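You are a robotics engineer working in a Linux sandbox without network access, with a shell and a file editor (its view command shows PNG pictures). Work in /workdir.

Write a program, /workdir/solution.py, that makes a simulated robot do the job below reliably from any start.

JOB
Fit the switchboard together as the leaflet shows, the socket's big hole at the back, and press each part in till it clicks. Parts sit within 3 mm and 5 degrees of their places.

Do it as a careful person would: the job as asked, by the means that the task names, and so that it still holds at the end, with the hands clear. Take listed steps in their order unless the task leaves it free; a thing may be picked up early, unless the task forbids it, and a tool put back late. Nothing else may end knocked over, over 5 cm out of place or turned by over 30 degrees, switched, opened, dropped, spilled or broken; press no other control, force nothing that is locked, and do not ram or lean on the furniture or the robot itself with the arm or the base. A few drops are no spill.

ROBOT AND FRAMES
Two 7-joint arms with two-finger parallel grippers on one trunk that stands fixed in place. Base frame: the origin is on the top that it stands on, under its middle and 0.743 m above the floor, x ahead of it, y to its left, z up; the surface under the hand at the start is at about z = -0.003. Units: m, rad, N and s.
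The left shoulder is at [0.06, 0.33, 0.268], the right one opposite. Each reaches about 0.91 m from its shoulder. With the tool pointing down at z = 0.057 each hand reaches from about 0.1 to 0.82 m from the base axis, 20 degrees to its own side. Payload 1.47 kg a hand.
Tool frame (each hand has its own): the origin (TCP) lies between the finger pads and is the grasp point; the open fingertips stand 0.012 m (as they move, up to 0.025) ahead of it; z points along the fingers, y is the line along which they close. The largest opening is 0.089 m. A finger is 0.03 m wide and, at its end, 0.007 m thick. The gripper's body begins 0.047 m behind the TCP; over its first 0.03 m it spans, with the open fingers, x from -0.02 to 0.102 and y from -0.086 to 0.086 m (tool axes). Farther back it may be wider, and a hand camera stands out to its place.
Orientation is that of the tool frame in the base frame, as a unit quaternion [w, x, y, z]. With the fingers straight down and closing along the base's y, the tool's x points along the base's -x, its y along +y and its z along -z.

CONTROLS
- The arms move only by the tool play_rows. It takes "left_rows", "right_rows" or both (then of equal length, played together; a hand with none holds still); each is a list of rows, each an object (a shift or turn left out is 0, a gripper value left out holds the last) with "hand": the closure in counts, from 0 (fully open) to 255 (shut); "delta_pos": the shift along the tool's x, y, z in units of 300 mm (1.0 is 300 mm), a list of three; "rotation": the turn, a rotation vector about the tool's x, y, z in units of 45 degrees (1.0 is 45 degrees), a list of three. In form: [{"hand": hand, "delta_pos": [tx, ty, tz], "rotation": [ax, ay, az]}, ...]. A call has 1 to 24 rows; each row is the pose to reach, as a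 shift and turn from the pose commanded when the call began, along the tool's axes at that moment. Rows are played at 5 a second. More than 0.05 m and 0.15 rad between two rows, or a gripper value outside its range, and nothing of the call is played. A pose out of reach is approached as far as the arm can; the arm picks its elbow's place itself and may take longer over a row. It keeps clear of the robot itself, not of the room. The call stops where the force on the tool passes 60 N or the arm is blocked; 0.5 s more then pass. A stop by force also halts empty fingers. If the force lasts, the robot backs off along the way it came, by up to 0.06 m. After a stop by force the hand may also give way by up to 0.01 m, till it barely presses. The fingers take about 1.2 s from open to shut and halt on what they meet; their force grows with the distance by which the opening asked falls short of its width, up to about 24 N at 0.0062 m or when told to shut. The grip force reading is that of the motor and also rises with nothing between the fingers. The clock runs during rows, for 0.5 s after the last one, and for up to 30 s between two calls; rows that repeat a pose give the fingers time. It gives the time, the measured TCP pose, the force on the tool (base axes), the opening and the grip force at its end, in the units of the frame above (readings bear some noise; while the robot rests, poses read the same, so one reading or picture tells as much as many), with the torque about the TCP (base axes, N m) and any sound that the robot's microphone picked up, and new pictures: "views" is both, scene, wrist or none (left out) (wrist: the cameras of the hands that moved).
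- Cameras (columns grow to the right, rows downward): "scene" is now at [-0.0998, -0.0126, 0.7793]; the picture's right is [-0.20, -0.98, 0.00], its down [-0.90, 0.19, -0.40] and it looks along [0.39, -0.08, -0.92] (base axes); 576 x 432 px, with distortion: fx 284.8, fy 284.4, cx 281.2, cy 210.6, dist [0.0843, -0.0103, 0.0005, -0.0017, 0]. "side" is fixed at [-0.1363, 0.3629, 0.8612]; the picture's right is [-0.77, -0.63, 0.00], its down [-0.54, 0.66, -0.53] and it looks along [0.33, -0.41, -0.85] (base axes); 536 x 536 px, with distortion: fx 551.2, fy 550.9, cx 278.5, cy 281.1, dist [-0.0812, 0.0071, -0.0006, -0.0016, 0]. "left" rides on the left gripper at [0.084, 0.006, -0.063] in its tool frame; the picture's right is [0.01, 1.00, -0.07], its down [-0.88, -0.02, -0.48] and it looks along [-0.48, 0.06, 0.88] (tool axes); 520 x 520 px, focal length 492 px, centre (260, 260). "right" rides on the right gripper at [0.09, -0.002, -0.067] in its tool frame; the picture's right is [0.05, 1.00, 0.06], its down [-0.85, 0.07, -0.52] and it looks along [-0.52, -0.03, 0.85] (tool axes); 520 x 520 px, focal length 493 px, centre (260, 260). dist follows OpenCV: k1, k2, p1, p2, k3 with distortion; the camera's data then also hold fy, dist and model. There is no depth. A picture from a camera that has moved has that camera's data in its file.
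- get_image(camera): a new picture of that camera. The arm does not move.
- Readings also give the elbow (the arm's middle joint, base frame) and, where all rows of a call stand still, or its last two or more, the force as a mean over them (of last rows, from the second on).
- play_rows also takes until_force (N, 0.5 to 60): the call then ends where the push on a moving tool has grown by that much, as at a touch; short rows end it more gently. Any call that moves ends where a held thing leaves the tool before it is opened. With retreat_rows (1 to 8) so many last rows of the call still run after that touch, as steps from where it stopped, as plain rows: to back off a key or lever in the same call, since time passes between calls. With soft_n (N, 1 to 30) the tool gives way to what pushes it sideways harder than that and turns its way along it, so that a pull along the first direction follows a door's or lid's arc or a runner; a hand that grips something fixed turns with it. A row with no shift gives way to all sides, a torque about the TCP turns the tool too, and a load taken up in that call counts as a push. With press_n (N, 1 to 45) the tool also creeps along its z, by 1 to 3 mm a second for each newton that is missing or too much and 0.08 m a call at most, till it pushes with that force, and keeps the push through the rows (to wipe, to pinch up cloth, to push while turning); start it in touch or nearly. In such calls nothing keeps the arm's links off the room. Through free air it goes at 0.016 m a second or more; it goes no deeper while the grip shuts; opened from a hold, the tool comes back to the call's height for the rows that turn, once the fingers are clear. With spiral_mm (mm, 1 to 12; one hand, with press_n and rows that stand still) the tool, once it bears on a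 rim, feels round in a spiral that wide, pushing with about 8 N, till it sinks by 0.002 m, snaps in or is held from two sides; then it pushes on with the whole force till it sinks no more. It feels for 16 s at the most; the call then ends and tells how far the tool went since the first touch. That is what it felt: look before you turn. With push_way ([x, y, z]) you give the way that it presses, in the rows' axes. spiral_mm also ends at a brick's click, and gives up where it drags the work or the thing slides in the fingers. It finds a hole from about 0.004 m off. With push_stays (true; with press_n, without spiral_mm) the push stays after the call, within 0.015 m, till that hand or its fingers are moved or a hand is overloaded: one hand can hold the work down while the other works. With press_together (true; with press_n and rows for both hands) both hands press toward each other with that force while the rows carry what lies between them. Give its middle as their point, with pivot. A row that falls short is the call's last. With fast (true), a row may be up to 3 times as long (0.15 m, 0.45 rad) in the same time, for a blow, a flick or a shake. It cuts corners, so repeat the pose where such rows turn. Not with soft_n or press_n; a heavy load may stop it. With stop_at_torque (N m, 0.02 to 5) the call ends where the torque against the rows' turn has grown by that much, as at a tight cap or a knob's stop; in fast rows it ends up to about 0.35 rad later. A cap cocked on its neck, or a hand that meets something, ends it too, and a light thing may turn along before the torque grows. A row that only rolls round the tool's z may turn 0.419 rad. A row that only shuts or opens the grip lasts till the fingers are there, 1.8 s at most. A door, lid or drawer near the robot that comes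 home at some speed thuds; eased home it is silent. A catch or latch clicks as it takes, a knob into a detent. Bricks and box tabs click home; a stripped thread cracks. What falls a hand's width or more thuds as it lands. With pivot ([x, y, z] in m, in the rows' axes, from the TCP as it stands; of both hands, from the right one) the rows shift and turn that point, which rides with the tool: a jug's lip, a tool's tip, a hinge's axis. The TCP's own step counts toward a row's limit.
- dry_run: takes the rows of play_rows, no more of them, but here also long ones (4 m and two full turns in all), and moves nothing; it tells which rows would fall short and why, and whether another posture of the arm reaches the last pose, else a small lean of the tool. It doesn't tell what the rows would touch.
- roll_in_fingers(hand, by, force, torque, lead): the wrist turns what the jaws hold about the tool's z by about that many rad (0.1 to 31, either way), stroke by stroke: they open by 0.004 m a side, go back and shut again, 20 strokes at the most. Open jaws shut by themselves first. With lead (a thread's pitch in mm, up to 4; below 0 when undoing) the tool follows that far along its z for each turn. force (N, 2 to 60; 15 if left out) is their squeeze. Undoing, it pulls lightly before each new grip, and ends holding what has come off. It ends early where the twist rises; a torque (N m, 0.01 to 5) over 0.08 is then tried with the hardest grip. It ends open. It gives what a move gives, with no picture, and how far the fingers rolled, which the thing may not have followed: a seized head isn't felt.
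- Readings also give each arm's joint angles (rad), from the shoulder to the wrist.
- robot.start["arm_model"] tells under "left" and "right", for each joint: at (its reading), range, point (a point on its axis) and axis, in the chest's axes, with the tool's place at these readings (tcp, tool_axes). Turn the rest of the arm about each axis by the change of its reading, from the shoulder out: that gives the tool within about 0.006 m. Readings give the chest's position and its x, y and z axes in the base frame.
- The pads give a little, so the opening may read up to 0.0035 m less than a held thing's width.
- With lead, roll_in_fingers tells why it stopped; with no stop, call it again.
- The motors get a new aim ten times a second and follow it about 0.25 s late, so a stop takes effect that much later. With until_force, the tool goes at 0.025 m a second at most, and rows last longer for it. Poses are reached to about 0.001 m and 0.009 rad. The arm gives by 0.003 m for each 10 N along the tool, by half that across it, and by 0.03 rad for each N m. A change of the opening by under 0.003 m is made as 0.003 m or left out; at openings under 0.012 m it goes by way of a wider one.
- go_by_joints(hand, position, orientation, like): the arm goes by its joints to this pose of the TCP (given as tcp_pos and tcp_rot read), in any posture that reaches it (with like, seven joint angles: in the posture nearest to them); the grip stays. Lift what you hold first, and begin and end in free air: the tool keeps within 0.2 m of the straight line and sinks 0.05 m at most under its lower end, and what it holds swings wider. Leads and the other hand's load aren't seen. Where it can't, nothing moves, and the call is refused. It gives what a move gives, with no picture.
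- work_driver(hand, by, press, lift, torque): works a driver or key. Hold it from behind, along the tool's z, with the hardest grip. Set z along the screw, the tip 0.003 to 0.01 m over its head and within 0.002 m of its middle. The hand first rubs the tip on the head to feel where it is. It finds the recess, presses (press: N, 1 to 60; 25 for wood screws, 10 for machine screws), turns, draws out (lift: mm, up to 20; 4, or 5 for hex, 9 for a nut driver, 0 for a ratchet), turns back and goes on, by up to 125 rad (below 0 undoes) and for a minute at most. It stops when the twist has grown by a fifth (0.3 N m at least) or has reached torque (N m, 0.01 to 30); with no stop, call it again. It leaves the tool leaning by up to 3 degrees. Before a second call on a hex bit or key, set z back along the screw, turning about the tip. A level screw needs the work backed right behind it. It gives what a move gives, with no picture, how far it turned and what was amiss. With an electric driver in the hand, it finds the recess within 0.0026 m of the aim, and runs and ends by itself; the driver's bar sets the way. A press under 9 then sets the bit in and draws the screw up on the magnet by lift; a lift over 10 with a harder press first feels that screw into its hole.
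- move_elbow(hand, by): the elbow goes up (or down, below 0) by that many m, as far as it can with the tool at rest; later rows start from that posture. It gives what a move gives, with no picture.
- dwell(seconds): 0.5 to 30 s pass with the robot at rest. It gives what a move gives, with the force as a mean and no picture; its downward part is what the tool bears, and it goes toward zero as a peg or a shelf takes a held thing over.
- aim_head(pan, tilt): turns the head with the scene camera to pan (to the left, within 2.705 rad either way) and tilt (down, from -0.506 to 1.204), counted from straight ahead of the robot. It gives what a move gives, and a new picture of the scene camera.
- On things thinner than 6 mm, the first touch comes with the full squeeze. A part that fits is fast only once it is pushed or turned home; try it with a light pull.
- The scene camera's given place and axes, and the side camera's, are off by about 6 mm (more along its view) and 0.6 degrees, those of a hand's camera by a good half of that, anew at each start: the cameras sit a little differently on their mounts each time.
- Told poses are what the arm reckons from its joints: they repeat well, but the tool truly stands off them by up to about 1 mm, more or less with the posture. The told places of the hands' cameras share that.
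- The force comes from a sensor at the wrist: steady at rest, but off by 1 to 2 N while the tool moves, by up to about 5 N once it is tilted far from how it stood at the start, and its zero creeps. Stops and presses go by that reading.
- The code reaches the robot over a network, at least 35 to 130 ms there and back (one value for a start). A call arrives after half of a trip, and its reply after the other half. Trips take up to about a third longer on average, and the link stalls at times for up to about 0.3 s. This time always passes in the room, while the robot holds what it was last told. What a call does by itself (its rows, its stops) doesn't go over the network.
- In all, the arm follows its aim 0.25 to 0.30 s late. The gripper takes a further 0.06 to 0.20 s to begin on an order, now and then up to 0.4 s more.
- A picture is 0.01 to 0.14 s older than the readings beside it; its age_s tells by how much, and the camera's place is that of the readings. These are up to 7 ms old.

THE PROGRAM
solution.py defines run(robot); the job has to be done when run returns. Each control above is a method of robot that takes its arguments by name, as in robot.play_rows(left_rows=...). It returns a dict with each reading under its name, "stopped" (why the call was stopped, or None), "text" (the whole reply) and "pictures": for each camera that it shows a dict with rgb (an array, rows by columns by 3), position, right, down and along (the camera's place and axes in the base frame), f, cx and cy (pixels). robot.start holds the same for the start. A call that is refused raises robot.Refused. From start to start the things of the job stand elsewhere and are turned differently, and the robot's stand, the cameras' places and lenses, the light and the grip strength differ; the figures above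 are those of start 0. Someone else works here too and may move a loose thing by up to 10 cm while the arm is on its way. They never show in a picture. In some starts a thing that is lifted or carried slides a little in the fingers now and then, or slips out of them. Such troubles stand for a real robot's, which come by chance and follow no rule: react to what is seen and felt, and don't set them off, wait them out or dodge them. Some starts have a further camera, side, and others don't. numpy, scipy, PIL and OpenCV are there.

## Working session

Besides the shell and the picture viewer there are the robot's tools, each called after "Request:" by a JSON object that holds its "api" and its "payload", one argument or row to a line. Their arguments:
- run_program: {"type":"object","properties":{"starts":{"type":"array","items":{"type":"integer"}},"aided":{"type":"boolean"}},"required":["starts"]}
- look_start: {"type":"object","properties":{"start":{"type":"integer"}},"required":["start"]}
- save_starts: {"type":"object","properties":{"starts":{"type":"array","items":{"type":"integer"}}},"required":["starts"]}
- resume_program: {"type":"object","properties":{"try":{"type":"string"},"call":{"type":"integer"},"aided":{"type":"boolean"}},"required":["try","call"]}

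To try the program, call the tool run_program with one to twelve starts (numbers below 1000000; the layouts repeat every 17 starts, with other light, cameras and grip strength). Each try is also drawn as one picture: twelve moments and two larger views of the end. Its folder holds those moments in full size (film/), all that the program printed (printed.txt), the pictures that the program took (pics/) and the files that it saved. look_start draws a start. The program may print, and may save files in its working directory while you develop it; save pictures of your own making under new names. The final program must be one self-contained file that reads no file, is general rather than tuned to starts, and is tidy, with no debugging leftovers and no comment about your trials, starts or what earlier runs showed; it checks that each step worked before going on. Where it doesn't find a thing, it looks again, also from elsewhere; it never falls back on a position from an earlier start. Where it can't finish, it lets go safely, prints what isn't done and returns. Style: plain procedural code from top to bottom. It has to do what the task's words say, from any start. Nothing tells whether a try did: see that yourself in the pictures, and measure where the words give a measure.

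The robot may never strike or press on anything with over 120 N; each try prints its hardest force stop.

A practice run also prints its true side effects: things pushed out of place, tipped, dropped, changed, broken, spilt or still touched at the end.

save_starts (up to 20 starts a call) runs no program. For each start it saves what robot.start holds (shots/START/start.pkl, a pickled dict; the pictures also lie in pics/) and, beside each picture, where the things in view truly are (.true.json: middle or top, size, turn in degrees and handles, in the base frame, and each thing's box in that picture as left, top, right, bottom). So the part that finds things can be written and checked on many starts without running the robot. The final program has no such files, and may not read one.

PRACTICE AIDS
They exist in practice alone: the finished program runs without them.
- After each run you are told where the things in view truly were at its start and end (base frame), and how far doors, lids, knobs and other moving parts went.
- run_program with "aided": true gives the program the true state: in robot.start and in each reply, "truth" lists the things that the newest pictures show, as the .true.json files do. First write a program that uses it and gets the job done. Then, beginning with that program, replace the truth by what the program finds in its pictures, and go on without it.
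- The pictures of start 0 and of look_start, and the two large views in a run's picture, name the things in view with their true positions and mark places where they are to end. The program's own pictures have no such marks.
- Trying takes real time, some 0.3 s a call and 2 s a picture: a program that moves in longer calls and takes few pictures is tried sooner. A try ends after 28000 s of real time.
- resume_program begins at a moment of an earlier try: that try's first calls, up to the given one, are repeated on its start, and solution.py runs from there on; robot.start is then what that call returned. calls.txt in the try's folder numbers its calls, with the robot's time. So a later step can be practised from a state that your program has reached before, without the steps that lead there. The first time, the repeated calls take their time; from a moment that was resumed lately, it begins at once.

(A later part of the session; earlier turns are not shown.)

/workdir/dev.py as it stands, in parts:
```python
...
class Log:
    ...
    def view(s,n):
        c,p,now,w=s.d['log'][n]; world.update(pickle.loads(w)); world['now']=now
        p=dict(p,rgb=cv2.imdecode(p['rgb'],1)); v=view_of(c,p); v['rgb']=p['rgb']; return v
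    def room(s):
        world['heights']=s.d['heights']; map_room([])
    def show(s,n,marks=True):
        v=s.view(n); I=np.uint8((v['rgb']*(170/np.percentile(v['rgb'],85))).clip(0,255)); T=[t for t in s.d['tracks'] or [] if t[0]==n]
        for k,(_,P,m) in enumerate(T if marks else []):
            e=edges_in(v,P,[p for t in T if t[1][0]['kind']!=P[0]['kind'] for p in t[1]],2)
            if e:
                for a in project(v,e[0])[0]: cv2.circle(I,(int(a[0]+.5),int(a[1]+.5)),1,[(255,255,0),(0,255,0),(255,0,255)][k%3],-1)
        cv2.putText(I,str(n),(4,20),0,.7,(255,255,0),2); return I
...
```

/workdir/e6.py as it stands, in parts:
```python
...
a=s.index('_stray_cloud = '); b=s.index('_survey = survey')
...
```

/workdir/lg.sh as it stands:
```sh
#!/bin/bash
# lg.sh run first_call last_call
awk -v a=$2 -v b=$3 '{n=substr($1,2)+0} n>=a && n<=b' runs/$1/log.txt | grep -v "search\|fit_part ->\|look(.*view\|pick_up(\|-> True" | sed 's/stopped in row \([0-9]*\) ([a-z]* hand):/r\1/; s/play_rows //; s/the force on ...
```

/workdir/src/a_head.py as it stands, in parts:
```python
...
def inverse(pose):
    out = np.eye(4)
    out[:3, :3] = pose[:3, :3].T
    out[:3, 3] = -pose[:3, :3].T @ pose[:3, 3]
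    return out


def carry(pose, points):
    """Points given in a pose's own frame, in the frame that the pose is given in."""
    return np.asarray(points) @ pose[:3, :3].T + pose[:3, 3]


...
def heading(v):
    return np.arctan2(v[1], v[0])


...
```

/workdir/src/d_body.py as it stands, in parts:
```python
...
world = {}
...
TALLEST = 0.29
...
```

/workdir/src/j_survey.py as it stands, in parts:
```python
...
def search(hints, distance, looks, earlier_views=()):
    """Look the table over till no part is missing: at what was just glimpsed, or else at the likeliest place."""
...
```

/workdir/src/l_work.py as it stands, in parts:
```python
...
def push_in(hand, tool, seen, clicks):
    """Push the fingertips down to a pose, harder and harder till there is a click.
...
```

```bash
cd /workdir && export OMP_NUM_THREADS=1 && grep "kno" runs/037_start200/log.txt | head -8 | sed 's/  */ /g' | cut -c1-260; awk '{n=substr($1,2)+0} n>=366 && n<=445' runs/037_start200/log.txt | sed 's/  */ /g' | cut -c1-150 | grep -v "work_at\|search ->"; sed -n '/^def detect/,/^# ---/p' src/h_find.py
```

```text
[18 39] adopt boa:[0.333 0.536]/0.78/0 soc:[0.471 0.483]/0.82/0 swi:[0.491 0.619]/0.81/82 swi:None pil:[0.469 0.387]/0.82/82 dim:[0.37 0.407]/0.78/82 cov:[0.255 0.576]/0.94/0 kno:None
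[21 53] adopt boa:[0.333 0.536]/0.78/0 soc:[0.471 0.483]/0.82/0 swi:[0.203 0.282]/0.87/82 swi:[0.491 0.619]/0.81/82 pil:[0.469 0.387]/0.82/82 dim:[0.369 0.404]/0.87/82 cov:[0.255 0.576]/0.94/0 kno:None
[24 66] adopt boa:[0.333 0.536]/0.78/0 soc:[0.471 0.483]/0.82/0 swi:[0.203 0.282]/0.87/82 swi:[0.491 0.619]/0.81/82 pil:[0.469 0.387]/0.82/82 dim:[0.369 0.404]/0.87/82 cov:[0.255 0.576]/0.94/0 kno:[0.037 0.835]/0.42/90
[366 684] fit_part(knob)
[381 708] adopt kno:[0.047 0.836]/0.00/90
[381 708] next_move(knob, [0.3639 0.5803 0.0373]) -> None
[381 708] fish_out(knob)
[381 708] drag(knob)
[366 684] track v53 board 6 m0.91 mm [-2.4 -1.5 0.1] deg [0. 0. 0.3] 
[366 684] track v53 cover 1 m0.95 mm [ 1.8 -1.5 0.1] deg [ 0.6 0.1 -0.3] 
[366 684] height_in_seat(view53, cover) -> 0
[366 684] press_home -> True
[366 684] fit_part -> True
[366 684] fit_part(knob)
[366 684] search({}, 0.3000, 5)
[367 684] REFUSED go_by_joints it found no way there; nothing moved
[372 695] travel(left, [-1.513 -0.313 -0.036 2.676 -0.077 0.279 0.09 ]) -> False
[375 698] travel(left, [-1.473 -0.269 0.029 2.568 -0.613 0.515 1.14 ]) -> False
[381 708] look([ 0.08 0.79 -0.002], 0.3000, [4]) -> view54
[381 708] adopt kno:[0.047 0.836]/0.00/90
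[381 708] next_move(knob, [0.3639 0.5803 0.0373]) -> None
[381 708] fish_out(knob)
[381 708] fish_out -> False
[381 708] drag(knob)
[381 708] drag -> False
[381 708] find_board()
[387 724] look([ 0.335 0.534 -0.002], 0.3000) -> view55
[387 724] track v55 board 7 m0.93 mm [-0. 0. -0.] deg [0. 0. 0.] 
[387 724] find_board -> view55
[387 724] search({}, 0.3000, 5)
[392 736] travel(left, [-1.456 -0.308 -0.048 2.67 -0.164 0.284 0.21 ]) -> False
[395 739] look([ 0.1 0.79 -0.002], 0.3000, [4]) -> view56
[395 739] adopt kno:[0.104 0.778]/0.00/90
[395 739] next_move(knob, [0.3645 0.5808 0.0373]) -> move(left n2 w17 lean -7/-7 to [0.47 0.64])
[395 739] pick_up(knob, move(left n2 w17 lean -7/-7 to [0.47 0.64]))
[398 749] ! go_by_joints {} stopped (left hand): the force on the tool passed [0.1111, 0.7853, 0.2258] [1.4, -1.0, -0.2] 0.0364 
[400 754] ! go_by_joints {} stopped (left hand): the force on the tool passed [0.1835, 0.7767, 0.1091] [8.7, -5.1, 3.0] 0.0393 
[400 754] travel(left, [-1.349 0.136 -0.079 2.371 -0.183 0.581 -1.92 ]) -> False
[400 754] pick_up -> False
[400 754] find_board()
[404 758] look([ 0.335 0.535 -0.002], 0.3000) -> view57
[404 758] track v57 board 7 m0.94 mm [ 0. 0. -0.] deg [0. 0. 0.] 
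[404 758] find_board -> view57
[404 758] search({}, 0.3000, 5)
[410 774] travel(left, [-1.55 -0.564 -0.037 2.811 0.124 0.726 2.52 ]) -> False
[414 778] look([ 0.12 0.75 -0.002], 0.3000, [4]) -> view58
[414 778] adopt kno:None
[419 787] look([ 0.28 0.79 -0.002], 0.3000, [4]) -> view59
[419 787] adopt kno:None
[423 792] look([ 0.32 0.55 -0.002], 0.3000, [4]) -> view60
[423 792] adopt kno:None
[428 803] look([ 0.1 0.53 -0.002], 0.3000, [4]) -> view61
[428 803] adopt kno:None
[433 811] look([ 0.46 0.73 -0.002], 0.3000, [4]) -> view62
[433 811] adopt kno:[0.506 0.776]/0.55/0
[433 811] next_move(knob, [0.3643 0.5811 0.0373]) -> move(left n1 w17 lean 0/0 to [0.364 0.581])
[433 811] pick_up(knob, move(left n1 w17 lean 0/0 to [0.364 0.581]))
[437 822] track v63 knob 1 m0.84 mm [ 0.2 -0.1 -0.1] deg [ 0. 0. -0.] 
[439 826] lower(left, [0.5065 0.7757 0.0248]) -> -0.0000
[442 830] pick_up -> True
[442 830] insert(left, [0.3643 0.5811 0.0373])
[445 834] track v64 knob 1 m0.71 mm [ 0. -0. 0.3] deg [ 0.1 -0.3 0. ] 
[445 834] track v64 board 7 m0.81 mm [ 0.3 -0. -0.3] deg [ 0. 0. -0.] 
def detect(view, kind):
    """The resting parts of a kind that a picture shows, wholly or partly, each with a merit from 0 to 1."""
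    found = []
    for tilt in RESTS[kind]:
        for score, pose in guesses([view], kind, tilt, 4):
            if score > 0.58:
                part, match = refine(view, {"kind": kind, "pose": pose, "scale": world["scale"]})
                sure = match > max(0.67, 0.58 / score) and share_shown(view, part) > 0.45
                if sure and (kind not in CAPS or cap_stuff(view, part) == CAPS[kind]):
                    easily_mistaken = kind == "knob" or is_toppled_socket(part)
                    found.append((score * match * (0.65 if easily_mistaken else 1), part))
    return found
```

View /workdir/runs/037_start200/film.png

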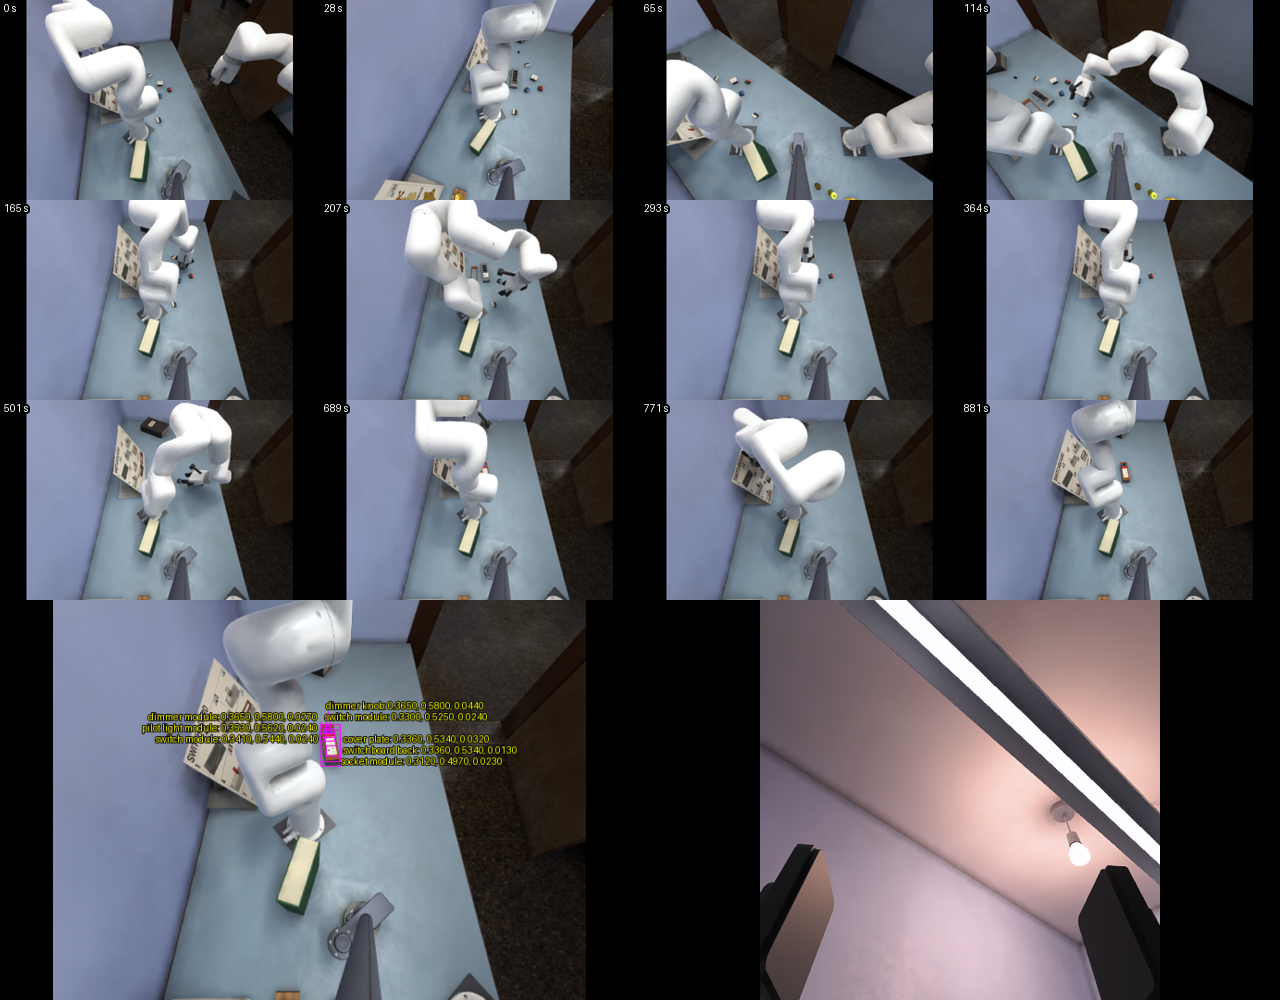

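```bash
cd /workdir && export OMP_NUM_THREADS=1 && cat src/i_room.py && sed -n '/^def ground_points/,/^def cap_pixels/p' src/h_find.py src/f_views.py | head -90 && cat > t68.py <<'EOF'
from dev import *
lg=Log('037_start200'); v=lg.view(56); lg.room()
print(world['walls'],world['leaflet'] and (world['leaflet']['pose'][:3,3],np.degrees(heading(world['leaflet']['pose'][:,0])),world['leaflet']['scale']))
ims=[lg.show(n,False) for n in (1,3,5,54,56)]
H=np.uint8(world['heights']/TALLEST*255)[::-1,::-1]; ims.append(np.dstack([cv2.resize(H,None,fx=2.2,fy=2.2,interpolation=0)]*3))
ims=[cv2.resize(i,(400,400)) for i in ims]
cv2.imwrite('v/a.png',np.vstack([np.hstack(ims[:3]),np.hstack(ims[3:])])[...,::-1])
EOF
python t68.py
```

```text
# ---------------------------------------------------------------- mapping what stands about

def find_walls(views):
    """Lines along which a dark crease parts the table from a plain surface, as (normal, offset)."""
    ground = ground_points(ROOM_CELL).reshape(-1, 3)
    votes, looks = np.zeros((2, len(ground)))
    for view in views:
        light = cv2.GaussianBlur(view["tint"][..., 0], (0, 0), 1.2)
        crease = cv2.morphologyEx(light, cv2.MORPH_BLACKHAT, np.ones((15, 15)))
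        vote = ramp(crease, 0.07, 0.15) * (share_of(view["bare"], 15) > 0.25) - 0.7 * (view["bare"] & (crease < 0.05))
        pixels, seen = sight(view, ground)
        votes += seen * lookup(np.where(share_of(light < -0.65, 21) > 0.25, -0.12, vote), pixels)
        looks += seen
    ground, votes, walls = ground[:, :2], votes / np.maximum(looks, 1), []
    normals = [np.array([np.cos(angle), np.sin(angle)]) for angle in np.radians(np.arange(360))]
    while len(walls) < 4:
        lines = np.array([np.bincount((ground @ normal / 0.02).clip(0, 60).astype(int), votes, 61)[8:60]
                          for normal in normals])
        if len(walls) == 1:  # Less will do for a wall that stands square to the first.
            lines[np.abs(normals @ walls[0][0]) < 0.04] *= 2.7
        if lines.max() < 27:
            break
        direction, distance = np.unravel_index(lines.argmax(), lines.shape)
        walls.append((normals[direction], 0.02 * (distance + 8)))
        votes[ground @ walls[-1][0] > walls[-1][1] - 0.03] = 0
    return walls


def find_leaflet(views):
    """The wedge near the board that covers the most printed paper and the least bare table in the pictures."""
    random, rays = world["random"], []
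    for view in views:
        light, eye = view["tint"][..., 0], camera_pose(view)[:3, 3]
        printed = (share_of(np.abs(cv2.Laplacian(light, -1)) > 0.08, 41) > 0.03) & (share_of(light > -0.1, 41) > 0.4)
        worth = np.where(view["bare"], -2, np.where(printed & (view["tint"][..., 1] > 0.1), 1, -0.1))
        worth *= view["robot"] > 8
        pixels = random.random((1500, 2)) * light.shape[::-1]
        rays.append(np.c_[far_points(view, pixels), np.tile(eye, (1500, 1)), lookup(worth, pixels)])
    rays = random.permutation(np.vstack(rays))

    def wedge(x, y, yaw, scale):
        return {"kind": "leaflet", "pose": frame([x, y, world["table"]], yaw * Z), "scale": scale}

    def merit(guess, count):
        some = rays[:count]
        return (some[:, 6] * covered([wedge(*guess)], some[:, :3], some[:, 3:6])).mean() - 0.1 * (guess[3] - 1) ** 2

    offsets = random.uniform(-0.5, 0.5, (3000, 2))
    starts = [np.r_[foot_of(world["board"])[:2] + offset, heading(offset) + random.normal(-np.pi / 2, 0.6), 1]
              for offset in offsets]
    best = max(starts, key=lambda guess: merit(guess, 1500))
    for width in np.geomspace(1, 0.04, 30):
        trials = [best] + list(best + width * random.normal(0, [0.04, 0.04, 0.2, 0.06], (24, 4)))
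        best = max(trials, key=lambda guess: merit(guess, int(2000 / width)))
    return wedge(*best) if merit(best, None) > 0.005 else None


def by_the_robot(ground):
    """Which points of the table lie under the robot's feet or its mast, or right beside them."""
    from_feet = box_gaps(np.insert(ground.reshape(-1, 1, 3), 3, 0, axis=2), STAND_BOXES[1:]).reshape(ground.shape[:2])
    return (from_feet < 0.03) | (np.hypot(ground[..., 0] / 1.3, ground[..., 1]) < 0.09)


def map_room(views):
    """Note down to what height the pictures show each place to be free, the parts and the leaflet aside,
    and how far each point of the room is from what may stand there."""
    ground, levels, heights = ground_points(ROOM_CELL), np.arange(ROOM_CELLS[2]) * ROOM_CELL, world["heights"]
    heights[by_the_robot(ground)] = 0
    for view in views:
        image = view["bare"].astype(np.uint8)
        for part in others_than([]) + [world["leaflet"]] * bool(world["leaflet"]):
            if project(view, corners_of(part))[1].min() > 0.02:
                paint_hull(image, view, corners_of(part), 1, 5)
        image = cv2.morphologyEx(image, cv2.MORPH_CLOSE, np.ones((7, 7))) & (view["robot"] > 8)
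        image = ndimage.binary_erosion(image, iterations=2 if view["camera"] in HANDS else 3)
        for level in levels:
            taken = heights > level
            pixels, seen = sight(view, ground[taken] + level * Z)
            heights[taken] = np.where(seen & lookup(image, pixels), level, heights[taken])
    free = levels >= ndimage.grey_opening(heights, (2, 2))[..., None]
    world["room"] = (ndimage.distance_transform_edt(free) - 0.8) * ROOM_CELL


def ground_points(step):
    """A grid of points on the table's plane, over the whole room."""
    x, y = (low + np.arange(round(count * ROOM_CELL / step)) * step for low, count in zip(ROOM_CORNER[:2], ROOM_CELLS))
    return np.stack(np.broadcast_arrays(x[:, None], y, world["table"]), 2)


def share_of(mask, size):
    return cv2.blur(mask.astype(np.float32), (size, size))


def spread(values, known):
    """A smooth image that follows the values where they are known."""
    size = known.shape[::-1]
    small = cv2.resize(np.dstack([values * known[..., None], known]).astype(np.float32), None, fx=0.125, fy=0.125,
                       interpolation=cv2.INTER_AREA)
    small = sum(weight * cv2.GaussianBlur(small, (0, 0), width) for width, weight in ((2, 1), (6, 0.03), (25, 0.001)))
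    return cv2.resize(small[..., :-1] / np.maximum(small[..., -1:], 1e-12), size)


def against_table(view):
    """Each pixel's lightness, warmth and greenness against the table top near it, and where that lies bare."""
    mixer = np.array([[1 / 3, 1 / 3, 1 / 3], [1, 0, -1], [-0.5, 1, -0.5]], np.float32)
    tint = np.log(view["shades"]) @ mixer.T
    soft = cv2.GaussianBlur(tint, (0, 0), 1.3)
    rough = cv2.morphologyEx(soft[..., 0], cv2.MORPH_GRADIENT, np.ones((9, 9)))
    plain = (rough < 0.14) & (soft[..., 0] > np.percentile(soft[..., 0], 90) - 0.7)
    ground = ground_points(0.02).reshape(-1, 3)
    pixels, seen = sight(view, ground)
    nearest = np.argsort(np.linalg.norm(ground - view["told"][:3, 3], axis=1) + 9 * ~(seen & lookup(plain, pixels)))
    samples = lookup(soft, pixels[nearest[:np.clip(seen.sum() // 2, 1, 400)]])[:, 1:]
    votes = (np.linalg.norm(samples[:, None] - samples, axis=2) < 0.07).sum(1) * np.exp(-3 * samples[:, 0])
    bare = np.linalg.norm(soft[..., 1:] - samples[votes.argmax()], axis=2) < 0.07
    for _ in range(6):
        table = spread(soft, bare & (rough < 0.14))
        light, warm, green = np.moveaxis(soft - table, -1, 0)
        bare = (np.hypot(warm, 1.5 * green) < 0.1) & (np.abs(light + 0.15) < 0.4) & (view["robot"] > 8)
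    return tint - table, bare


[(array([-0.7771,  0.6293]), np.float64(0.5))] None
```

View /workdir/v/a.png

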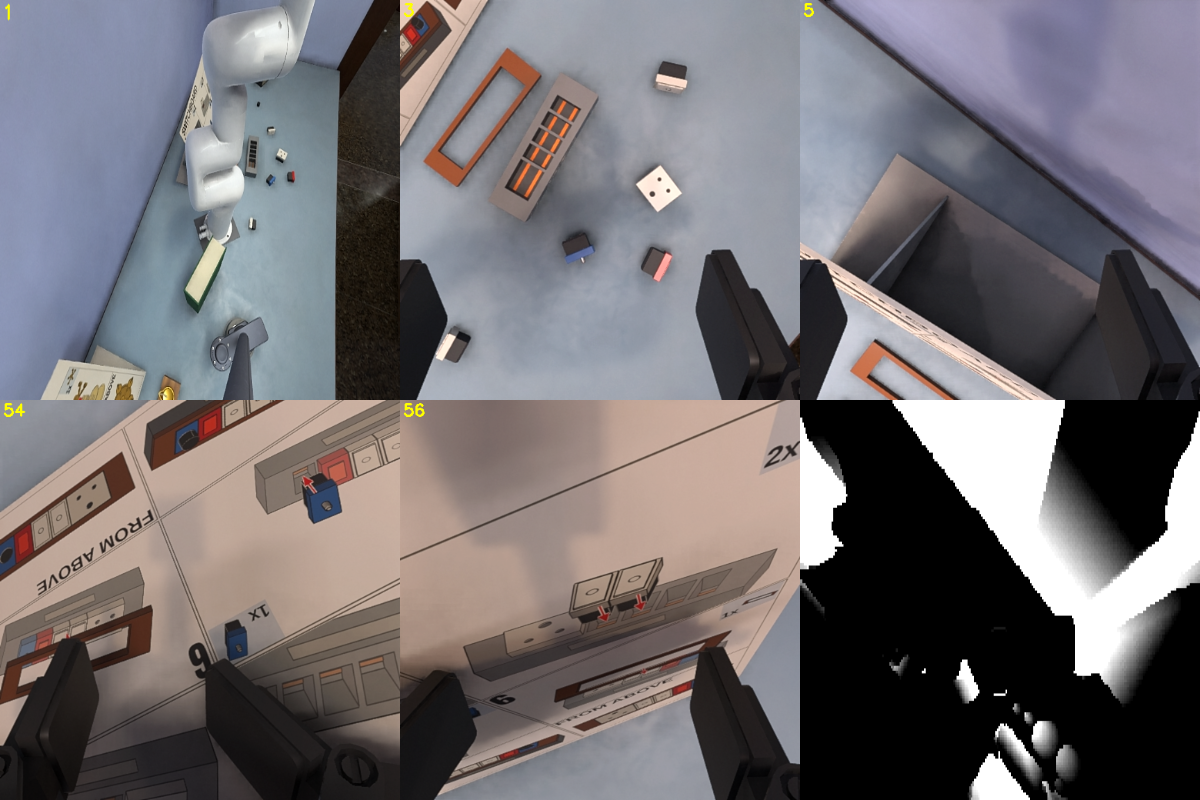

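```bash
cd /workdir && export OMP_NUM_THREADS=1 && sed -n '/^def view_of/,/^def ground_points/p' src/f_views.py | head -30 && cat > t69.py <<'EOF'
from dev import *
import inspect
src=open('src/f_views.py').read(); a=src.index('def against_table'); s=src[a:src.index('    for _ in range(6):',a)]+"    view['seed']=samples[votes.argmax()]\n    return tint,bare\n"
import dev; exec(s,dev.__dict__)
for f in sorted(glob.glob('runs/03[2-7]_start*/log.pkl'))[int(sys.argv[1])::2]:
    run=f.split('/')[1]; lg=Log(run); S={}
    for n in range(len(lg.d['log'])):
        v=lg.view(n); S.setdefault(v['camera'],[]).append((n,*v['seed']))
    o=''
    for c,r in S.items():
        r=np.array(r); d=r[:,1]-np.median(r[:,1]); o+=' %s %.2f f%+.2f lo%+.2f %s'%(c[0],np.median(r[:,1]),d[0],d.min(),['%d:%.2f'%(n,x) for n,x in zip(r[:,0],d) if x>.12] or '')
    l=world['leaflet']; print(run[:3]+run[9:],'NONE' if not l else (carry(inverse(world['board']['pose']),l['pose'][:3,3])[:2]*100).round().astype(int),o.replace("'",''),flush=True)
EOF
(python t69.py 0 > o0.txt & python t69.py 1 > o1.txt; wait); cat o0.txt o1.txt | sort | cut -c1-150
```

```text
def view_of(camera, picture):
    """A picture freed of distortion, with its camera's data, taken with the robot as it stands now."""
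    lens = np.array([[picture["f"], 0, picture["cx"] - 0.5],
                     [0, picture.get("fy", picture["f"]), picture["cy"] - 0.5], Z])
    shades = cv2.GaussianBlur(picture["rgb"].astype(np.float32), (0, 0), 0.7) + 12
    shades = cv2.undistort(shades, lens, np.array(picture.get("dist", np.zeros(5)), float))
    view = {"camera": camera, "told": told_pose(picture), "offset": np.eye(4), "lens": lens,
            "shades": np.maximum(shades, 12) / np.float32(np.percentile(shades, 80))}
    inside = ndimage.minimum_filter(shades[..., 0], 7, mode="constant") > 11
    view["robot"] = robot_depth(view) * inside
    view["tint"], view["bare"] = against_table(view)
    return view


def camera_pose(view):
    return view["told"] @ world["fix"][view["camera"]] @ view["offset"]


def project(view, points):
    """The pixels and depths of points."""
    local = carry(inverse(camera_pose(view)), points) @ view["lens"].T
    return local[..., :2] / np.maximum(local[..., 2:], 0.01), local[..., 2]


def far_points(view, pixels):
    """Points that lie well beyond the table on the pixels' lines of sight."""
    return carry(camera_pose(view), 2 * np.insert(pixels, 2, 1, axis=1) @ np.linalg.inv(view["lens"]).T)


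def lookup(image, pixels):
03273 [-31   0]  s -0.42 f+0.01 lo-0.00  r -0.36 f-0.01 lo-0.09  l -0.38 f-0.01 lo-0.02 
03274 [-4 35]  s -0.28 f+0.01 lo-0.00  l -0.44 f+0.02 lo-0.12  r -0.31 f-0.01 lo-0.04 
03275 [ 4 28]  s -0.24 f-0.01 lo-0.01  l -0.22 f+0.01 lo-0.03  r -0.21 f-0.00 lo-0.04 [71:0.24, 72:0.26]
03276 [-5 34]  s -0.24 f+0.00 lo-0.00  l -0.33 f-0.01 lo-0.03 [63:0.24] r -0.22 f+0.00 lo-0.03 
03277 [  9 -29]  s -0.25 f+0.00 lo-0.02  r -0.23 f-0.00 lo-0.04  l -0.20 f+0.01 lo-0.02 
03278 [-28  10]  s -0.32 f+0.00 lo-0.00  l -0.33 f+0.00 lo-0.03  r -0.31 f+0.02 lo-0.06 
03279 [ 8 30]  s -0.15 f+0.00 lo-0.00  l -0.17 f+0.01 lo-0.04  r -0.19 f-0.03 lo-0.16 
03280 [-1 32]  s -0.23 f+0.00 lo-0.01  l -0.22 f+0.00 lo-0.04  r -0.28 f-0.02 lo-0.02 
03281 NONE  s -0.26 f+0.00 lo-0.01  l -0.29 f+0.00 lo-0.04  r -0.32 f+0.00 lo-0.01 
03282 [-3 36]  s -0.24 f-0.00 lo-0.00  r -0.24 f-0.02 lo-0.03  l -0.43 f+0.02 lo-0.03 
03283 [33 14]  s -0.41 f-0.00 lo-0.00  l -0.17 f-0.02 lo-0.04  r -0.38 f+0.01 lo-0.13 
03284 [-2 33]  s -0.39 f+0.00 lo-0.00  l -0.34 f+0.00 lo-0.04  r -0.24 f+0.00 lo-0.05 
03385 [ -3 -32]  s -0.17 f-0.01 lo-0.01  l -0.20 f+0.01 lo-0.04  r -0.22 f+0.01 lo-0.04 
03386 [-2 31]  s -0.41 f-0.01 lo-0.01  l -0.25 f+0.02 lo-0.01  r -0.24 f-0.03 lo-0.03 
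03387 [ 18 -38]  s -0.30 f-0.00 lo-0.00  r -0.35 f+0.00 lo-0.03  l -0.28 f-0.01 lo-0.04 
03388 [17 39]  s -0.41 f+0.00 lo-0.00  l -0.28 f+0.02 lo-0.03  r -0.28 f-0.01 lo-0.03 
03389 [ 9 32]  s -0.35 f-0.02 lo-0.02  l -0.35 f-0.00 lo-0.07  r -0.40 f-0.00 lo-0.03 
03390 [-31  -2]  s -0.34 f+0.00 lo-0.00  l -0.24 f+0.01 lo-0.02  r -0.26 f-0.01 lo-0.03 
03391 [-3 34]  s -0.32 f+0.00 lo-0.01  l -0.35 f+0.01 lo-0.06  r -0.29 f-0.01 lo-0.06 
03392 [ 6 29]  s -0.31 f-0.01 lo-0.01  r -0.26 f-0.02 lo-0.04  l -0.22 f+0.01 lo-0.03 
03393 [-5 34]  s -0.35 f-0.02 lo-0.02  r -0.38 f-0.01 lo-0.13  l -0.11 f-0.01 lo-0.06 
03394 [  8 -29]  s -0.17 f+0.00 lo-0.01  r -0.28 f-0.01 lo-0.03  l -0.23 f+0.04 lo-0.01 
03395 [-28   8]  s -0.30 f+0.01 lo-0.01  l -0.26 f-0.01 lo-0.02  r -0.18 f+0.01 lo-0.07 
03396 [ 8 30]  s -0.27 f+0.01 lo-0.00  r -0.21 f-0.01 lo-0.02  l -0.16 f-0.01 lo-0.03 
034100 [33 13]  s -0.17 f+0.00 lo-0.00  r -0.32 f-0.00 lo-0.03  l -0.32 f-0.00 lo-0.01 
034101 [-2 34]  s -0.29 f-0.00 lo-0.00  l -0.26 f+0.01 lo-0.02  r -0.22 f-0.01 lo-0.04 
034102 [ -3 -33]  s -0.26 f-0.01 lo-0.01  r -0.28 f-0.01 lo-0.03  l -0.27 f-0.00 lo-0.03 
034103 [-2 30]  s -0.18 f+0.00 lo-0.00  l -0.29 f-0.00 lo-0.01  r -0.29 f+0.00 lo-0.03 
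034104 [ 18 -36]  s -0.27 f-0.00 lo-0.00  r -0.26 f+0.03 lo-0.04  l -0.36 f-0.01 lo-0.02 
034105 [19 38]  s -0.36 f-0.00 lo-0.00  l -0.45 f+0.02 lo-0.03  r -0.30 f-0.02 lo-0.04 
034106 [ 9 32]  s -0.29 f+0.00 lo-0.01  l -0.26 f+0.00 lo-0.02  r -0.26 f-0.00 lo-0.02 
034107 [-32  -1]  s -0.25 f-0.00 lo-0.00  r -0.32 f-0.00 lo-0.12  l -0.28 f-0.01 lo-0.05 
034108 [-3 34]  s -0.18 f+0.00 lo-0.00  l -0.20 f+0.00 lo-0.05  r -0.23 f+0.00 lo-0.04 
03497 [-1 32]  s -0.38 f-0.00 lo-0.00  l -0.41 f-0.00 lo-0.04  r -0.26 f-0.00 lo-0.03 
03498 [ 0 25]  s -0.28 f+0.00 lo-0.00  l -0.14 f+0.00 lo-0.05  r -0.23 f+0.01 lo-0.02 
03499 [-3 35]  s -0.36 f-0.00 lo-0.00  l -0.40 f+0.01 lo-0.04  r -0.35 f-0.01 lo-0.02 
036105 [17 39]  s -0.36 f-0.00 lo-0.00  l -0.45 f+0.00 lo-0.03  r -0.30 f+0.00 lo-0.04 
036109 [ 7 30]  s -0.28 f-0.02 lo-0.02  l -0.18 f+0.00 lo-0.03  r -0.29 f-0.00 lo-0.04 
036110 [-4 34]  s -0.24 f-0.01 lo-0.01  r -0.24 f-0.00 lo-0.13  l -0.21 f+0.00 lo-0.04 
036111 [  6 -29]  s -0.24 f+0.00 lo-0.00  r -0.29 f-0.02 lo-0.02  l -0.30 f+0.02 lo-0.03 
036112 [-28   9]  s -0.25 f+0.00 lo-0.01  l -0.17 f-0.00 lo-0.05  r -0.31 f-0.01 lo-0.05 
036113 [ 9 30]  s -0.36 f+0.00 lo-0.01  l -0.40 f+0.01 lo-0.07  r -0.28 f+0.00 lo-0.03 
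036114 [-1 32]  s -0.23 f-0.01 lo-0.01  l -0.28 f+0.01 lo-0.03  r -0.27 f+0.00 lo-0.04 
036115 [ 2 25]  s -0.31 f-0.00 lo-0.00  l -0.22 f-0.00 lo-0.06  r -0.28 f+0.01 lo-0.03 
036116 [-4 36]  s -0.20 f-0.01 lo-0.01  l -0.24 f+0.01 lo-0.03  r -0.31 f+0.01 lo-0.02 
036117 [33 15]  s -0.47 f+0.00 lo-0.01  l -0.32 f-0.01 lo-0.02  r -0.36 f+0.00 lo-0.03 
036118 [-2 34]  s -0.24 f+0.00 lo-0.00  l -0.36 f+0.01 lo-0.05  r -0.17 f+0.01 lo-0.04 
036135 [-1 34]  s -0.30 f-0.01 lo-0.01  r -0.27 f+0.01 lo-0.02  l -0.26 f+0.01 lo-0.02 
037110 [-4 33]  s -0.24 f-0.01 lo-0.01  l -0.22 f+0.00 lo-0.04  r -0.24 f-0.00 lo-0.13 
037111 [  7 -29]  s -0.24 f-0.00 lo-0.00  r -0.29 f-0.01 lo-0.03  l -0.31 f+0.03 lo-0.10 
037200 NONE  s -0.20 f+0.00 lo-0.01  l -0.11 f+0.01 lo-0.06 [54:0.27, 56:0.29] r -0.19 f-0.00 lo-0.03 
037201 [-1 34]  s -0.49 f-0.00 lo-0.01  l -0.27 f-0.01 lo-0.05  r -0.32 f+0.00 lo-0.04 
```

```bash
cd /workdir && ./lg.sh 037_start111 459 620 110 | grep -v "adopt cov:None\|track v[0-9]* knob\|bear [0-4]\|held thing" | head -40; echo; awk '/turn_over\(cover/{f=1} f' runs/037_start201/log.txt | grep -v "search\|look(.*view\|-> True\|bear [0-9-]\|track v[0-9]* [bk]\|find_board\|look_in\|pick_up(\|held thing\|adopt cov:None\|until_force" | sed 's/  */ /g' | cut -c1-110 | head -50; grep "bear" runs/037_start111/log.txt | tail -42 | head -35 | sed 's/  */ /g' | cut -c1-62 | paste - - 
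```

```text
[459 889] push_in(right, [ 0.3927 -0.3343 0.0601], 0, 5) -> False
[459 889] press_home -> False
[475 908] find_askew(cover)
[490 928] stray_cloud 5 0.59 [ 0.401 -0.331 0.028] tilt 0
[505 977] stray_cloud 5 0.53 [ 0.401 -0.331 0.037] tilt 179
[505 977] find_askew -> False
[516 1027] look([ 0.64 -0.35 -0.007], 0.4000, [4]) -> None
[537 1057] look([ 0.68 -0.03 -0.007], 0.4000, [4]) -> None
[541 1063] look([ 0.72 -0.07 -0.007], 0.4000, [4]) -> None
[584 1131] travel(left, [ 1.691 0.577 0.342 1.067 -0.408 1.072 0.48 ]) -> False
[584 1131] work_at(left, [ 1.691 0.577 0.342 1.067 -0.408 1.072 0.48 ], 0.0888) -> False
[606 1176] press_home(cover, 5)
[611 1184] track v101 board 6 m0.81 mm [ 7.1 2.4 -0.2] deg [0. 0. 0.1] 
[611 1184] follow_board(view101) -> False
[611 1184] height_in_seat(view101, cover) -> None
[611 1184] press_home -> False
[615 1192] real 1143 cpu 336

[272 523] turn_over(cover)
[272 523] next_move(cover, [ 0.1619 -0.0733 0.0269]) -> move(right n1 w52 lean 0/0 to [ 0.162 -0.073])
[281 539] track v42 cover 1 m0.80 mm [-0.5 0.4 -0.3] deg [ 0. 0. -0.] 
[283 544] lower(right, [0.3261 0.0401 0.0207]) -> 0.0002
[286 548] hand_over(right)
[288 551] REFUSED go_by_joints it found no way there; nothing moved
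[299 574] hand_over -> None
[299 574] set_down(left, [ 0.25 0.12 -0.0029], [ 0.25 0.12 -0.0029], [ 0.25 0.12 -0.0029])
[304 582] track v43 cover 1 m0.90 mm [-0.6 0. 1.3] deg [-0. -0.3 0.1] 
[306 587] lower(left, [0.3155 0.0821 0.0187], 4) -> 0.0011
[308 591] turn_over -> None
[308 591] fit_part(cover)
[312 596] adopt cov:[0.25 0.119]/0.85/0
[312 596] next_move(cover, [ 0.1619 -0.0733 0.0269]) -> move(right n1 w52 lean 0/0 to [ 0.162 -0.073])
[320 611] track v45 cover 1 m0.78 mm [-0.9 0.4 -0.1] deg [ 0. 0. -0.1] 
[322 616] lower(right, [0.2502 0.1201 0.0209]) -> -0.0004
[325 620] insert(right, [ 0.1619 -0.0733 0.0269])
[328 623] track v46 cover 1 m0.89 mm [-0.5 1.2 0.5] deg [-0.2 -0.1 -0.1] 
[330 630] lower(right, [ 0.1621 -0.0718 0.0509]) -> 0.0089
[331 634] ! play_rows {'press_n': 9, 'spiral_mm': 3} stopped in row 2 (right hand): it sank and bears again, o
[331 634] feel_in(right, [ 0.1621 -0.0718 0.0509], cover) -> -0.0005
[333 637] press_home(cover, 5)
[337 640] track v47 cover 1 m0.89 mm [-1.1 2.2 0.1] deg [-0.3 -0.2 -0.1] 
[337 640] height_in_seat(view47, cover) -> 0
[340 648] lower(right, [ 0.1602 -0.0732 0.0559], 5, 0.0020) -> 0.0034
[351 670] follow_board(view48) -> False
[351 670] height_in_seat(view48, cover) -> None
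[351 670] press_home -> False
[355 676] press_home(cover, 5)
[359 685] track v50 cover 1 m0.88 mm [-0.3 -0.2 0.1] deg [-1.4 0.1 0. ] 
[359 685] height_in_seat(view50, cover) -> 0
[362 692] lower(right, [ 0.1652 -0.0668 0.0561], 5, 0.0020) -> 0.0032
[374 714] follow_board(view51) -> False
[374 714] height_in_seat(view51, cover) -> None
[374 714] press_home -> False
[390 734] find_askew(cover)
[410 760] stray_cloud 5 -0.02 [ 0.196 -0.064 -0.024] tilt 77
[425 810] stray_cloud 5 0.64 [ 0.17 -0.06 0.027] tilt 0
[425 810] find_askew -> False
[468 919] look([ 0.5 0.19 -0.003], 0.4000, [4]) -> None
[486 959] look([ 0.54 0.15 -0.003], 0.4000, [4]) -> None
[498 977] look([ 0.58 -0.03 -0.003], 0.4000, [4]) -> None
[537 1045] press_home(cover, 5)
[542 1053] track v91 cover 1 m0.90 mm [-0.9 0.6 -0.5] deg [-0.2 -0. -0. ] 
[542 1053] height_in_seat(view91, cover) -> 0
[545 1060] lower(right, [ 0.1698 -0.0604 0.0561], 5, 0.0020) -> 0.0033
[556 1082] track v92 cover 1 m0.90 mm [ 0.1 -0. 0.1] deg [-0.2 0. 0. ] 
[556 1082] height_in_seat(view92, cover) -> 0
[559 1089] lower(right, [ 0.1737 -0.0551 0.056 ], 5, 0.0020) -> 0.0035
[570 1110] follow_board(view93) -> False
[131 299] bear 0 [ 0.6 1.5 -0.4] F [-1. 5. 8.] gap 12.0 	[203 413] bear 16 [0. 1.5 6.8] F [ 1. -3. 9.] gap 15.6 
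[204 416] bear 26 [-0.1 4.7 -0.3] F [-0. -4. 20.] gap 14.0 * 	[205 419] bear -0 [-0.2 1.8 -0. ] F [-1. 3. 8.] gap 14.0 
[278 556] bear 16 [0.2 0.9 7.7] F [ 1. -5. 9.] gap 17.3 	[279 560] bear 26 [0.2 3.8 4.4] F [ 2. -4. 29.] gap 13.6 
[280 561] bear 35 [ 0.3 4.2 -0.6] F [ 3. -4. 23.] gap 12.9 * 	[281 564] bear 0 [ 0.1 0.9 -0.4] F [ 3. 1. 10.] gap 12.4 
[323 628] bear 16 [0.1 1.2 8. ] F [ 1. -3. 8.] gap 16.3 	[324 632] bear 26 [-1.2 7.2 0.6] F [2. 0. 2.] gap 15.6 * the f
[325 634] bear 0 [ 0.5 -0.9 0.6] F [1. 1. 1.] gap 16.1 	[395 757] bear 16 [ 0.9 2.3 -0.1] F [ 0. -3. 9.] gap 49.9 
[396 760] bear 26 [ 0.5 1.5 -0.3] F [ 5. 2. 42.] gap 49.7 	[397 761] bear 35 [ 0.6 1.6 -0.1] F [2. 2. 9.] gap 49.7 the he
[398 762] bear 43 [0.6 0.6 1.5] F [ 1. -1. -0.] gap 49.2 the h	[399 767] bear 50 [ 0.9 5.4 -2.1] F [ 1. 1. 37.] gap 54.7 
[400 769] bear 52 [ 0.8 4.7 -2.3] F [ 2. 6. 52.] gap 55.9 	[401 772] bear -0 [0.7 2. 0.3] F [2. 1. 5.] gap 48.8 the held 
[409 786] bear 16 [ 0.4 2.3 -0.6] F [ 1. -1. 11.] gap 50.8 	[410 789] bear 26 [ 0.5 2.2 -0.1] F [ 3. 1. 26.] gap 48.3 
[411 791] bear 35 [ 0.2 2.4 -6.2] F [ 3. 1. 23.] gap 66.5 	[412 792] bear -0 [0.2 0.6 0.8] F [ 2. -0. 6.] gap 44.4 the he
[425 819] bear 16 [ 0.3 1.6 -1.2] F [-1. 1. 14.] gap 49.9 	[426 821] bear 26 [ 0.3 2. -1.7] F [-1. -2. 15.] gap 52.4 
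[427 824] bear 35 [ 0.3 2.5 -2.9] F [ 1. 3. 37.] gap 55.2 	[428 825] bear 43 [ 0.3 2.2 -3.3] F [-1. 5. 42.] gap 56.4 
[429 827] bear 50 [ 0.5 2.3 -3.8] F [-0. 7. 49.] gap 58.0 	[430 828] bear 52 [ 0.3 1.6 -4.2] F [ 2. 10. 53.] gap 59.1 
[431 833] bear -0 [ 0.2 -4.7 -0. ] F [1. 1. 3.] gap 49.7 the h	[439 847] bear 16 [-0. 2.2 -0.4] F [ 1. -1. 11.] gap 49.9 
[440 850] bear 26 [-0. 1.4 -1.4] F [ 1. 1. 24.] gap 52.9 	[441 852] bear 34 [ 0. 2.4 -1.9] F [ 0. 1. 30.] gap 54.5 
[442 854] bear 42 [ 0.1 2. -2.4] F [-1. 4. 42.] gap 55.9 	[443 856] bear 50 [ 0.1 2. -3.1] F [-2. 6. 48.] gap 57.3 
[444 857] bear 52 [ 0. 1.8 -3.4] F [-0. 8. 52.] gap 58.0 	
```

```bash
cd /workdir && export OMP_NUM_THREADS=1 && cat > t70.py <<'EOF'
import glob,re,collections
C=collections.defaultdict(collections.Counter); late=[]
for f in sorted(glob.glob('runs/03[1-7]_start*/log.txt')):
    kind=None;n=0
    for l in open(f):
        m=re.search(r'fit_part\((.*)\)',l)
        if m: kind=m[1]; n=0
        if 'push_in(' in l: n+=1
        m=re.search(r'bear (\d+).*\*',l)
        if m:
            C[kind][min((16,26,35,43,50,52),key=lambda x:abs(x-int(m[1])))]+=1
            if n: late.append((f.split('/')[1],kind,n))
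for k,c in C.items(): print(k,sorted(c.items()))
print(late)
EOF
python t70.py; awk '{n=substr($1,2)+0} n>=459 && n<=464' runs/037_start111/log.txt | sed 's/  */ /g' | cut -c1-100 | grep "track\|view";  awk '{n=substr($1,2)+0} n>=374 && n<=379' runs/037_start201/log.txt | sed 's/  */ /g' | cut -c1-100| grep "track\|view"; sed -n '/^def fit(/,/^def calib/p' src/g_fit.py | head -40
```

```text
socket [(16, 16), (26, 20), (35, 15), (43, 7)]
switch [(16, 7), (26, 73), (35, 36), (43, 9), (50, 1)]
pilot light [(16, 5), (26, 36), (35, 18), (43, 2)]
dimmer [(16, 4), (26, 31), (35, 23), (43, 4)]
cover [(16, 9), (26, 13), (35, 11), (43, 8), (50, 1)]
knob [(16, 14), (26, 23), (35, 7), (43, 12)]
[('033_start85', 'cover', 1), ('033_start91', 'switch', 1), ('033_start93', 'switch', 1), ('033_start93', 'switch', 3), ('036_start117', 'cover', 1)]
[463 894] look([ 0.4 -0.33 -0.007], 0.3000, [4]) -> view62
[374 714] track v51 board 6 m0.76 mm [4.8 6.4 0.1] deg [0. 0. 0.2] 
[374 714] follow_board(view51) -> False
[374 714] height_in_seat(view51, cover) -> None
[378 720] look([ 0.18 -0.07 -0.003], 0.3000, [4]) -> view52
[378 720] track v52 knob 1 m0.94 mm [ 0.3 0.7 -0. ] deg [ 0. 0. -0.1] 
def fit(views, parts, doubt, others=(), axes=np.eye(3), tries=3):
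    """Copies of the parts moved as one body onto the pictures' edges, and how well they then match, from 0 to 1.

    The doubt tells how far they may be off: along and about the axes, and in size."""
    return max((settle(views, parts, np.array(doubt), others, axes) for _ in range(tries)), key=lambda found: found[1])


def best_fit(view, parts, moves, doubt, others=(), axes=np.eye(3)):
    """The best of the fits that begin from each of these moves, which are given in the first part's own frame."""
    pose = parts[0]["pose"]
    starts = ([dict(part, pose=pose @ move @ inverse(pose) @ part["pose"]) for part in parts] for move in moves)
    return max((fit([view], start, doubt, others, axes, 1) for start in starts), key=lambda found: found[1])


def traced(view, part):
    """Points on the part's edges, each with the plane through the camera in which it is seen, and the trust in it."""
    moves, others = BAY_BY_BAY if part["kind"] == "board" else [np.eye(4)], others_than([part])
    (seen,), match = best_fit(view, [part], moves * 3, [0.006, 0.006, 0.004, 0.01, 0.01, 0.02, 0], others)
    edges = edges_in(view, [seen], others, 3)
    if match < 0.55 or not edges:
        return None
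    points, rates, contrast = edges
    miss, trust = nearest_edges(contrast, 3)
    rays = points - camera_pose(view)[:3, 3]
    planes = (rates - (miss / (rays ** 2).sum(1))[:, None] * rays) @ camera_pose(view)[:3, :3]
    return carry(inverse(seen["pose"]), points) / world["scale"], planes, trust


def solved(gram):
    """The solution and the leftover sum of squares of linear equations, given by the products of their columns."""
    solution = np.linalg.solve(gram[:-1, :-1], gram[:-1, -1])
    return solution, gram[-1, -1] - solution @ gram[:-1, -1]


def drop_discordant(prior, grams):
    """Take out, one by one, the sets of equations that are at odds with the rest."""
    while grams:
        total = sum(grams.values(), prior)
        worst = min(grams, key=lambda key: solved(total - grams[key])[1])
        if solved(total)[1] - solved(total - grams[worst])[1] < 70:
```

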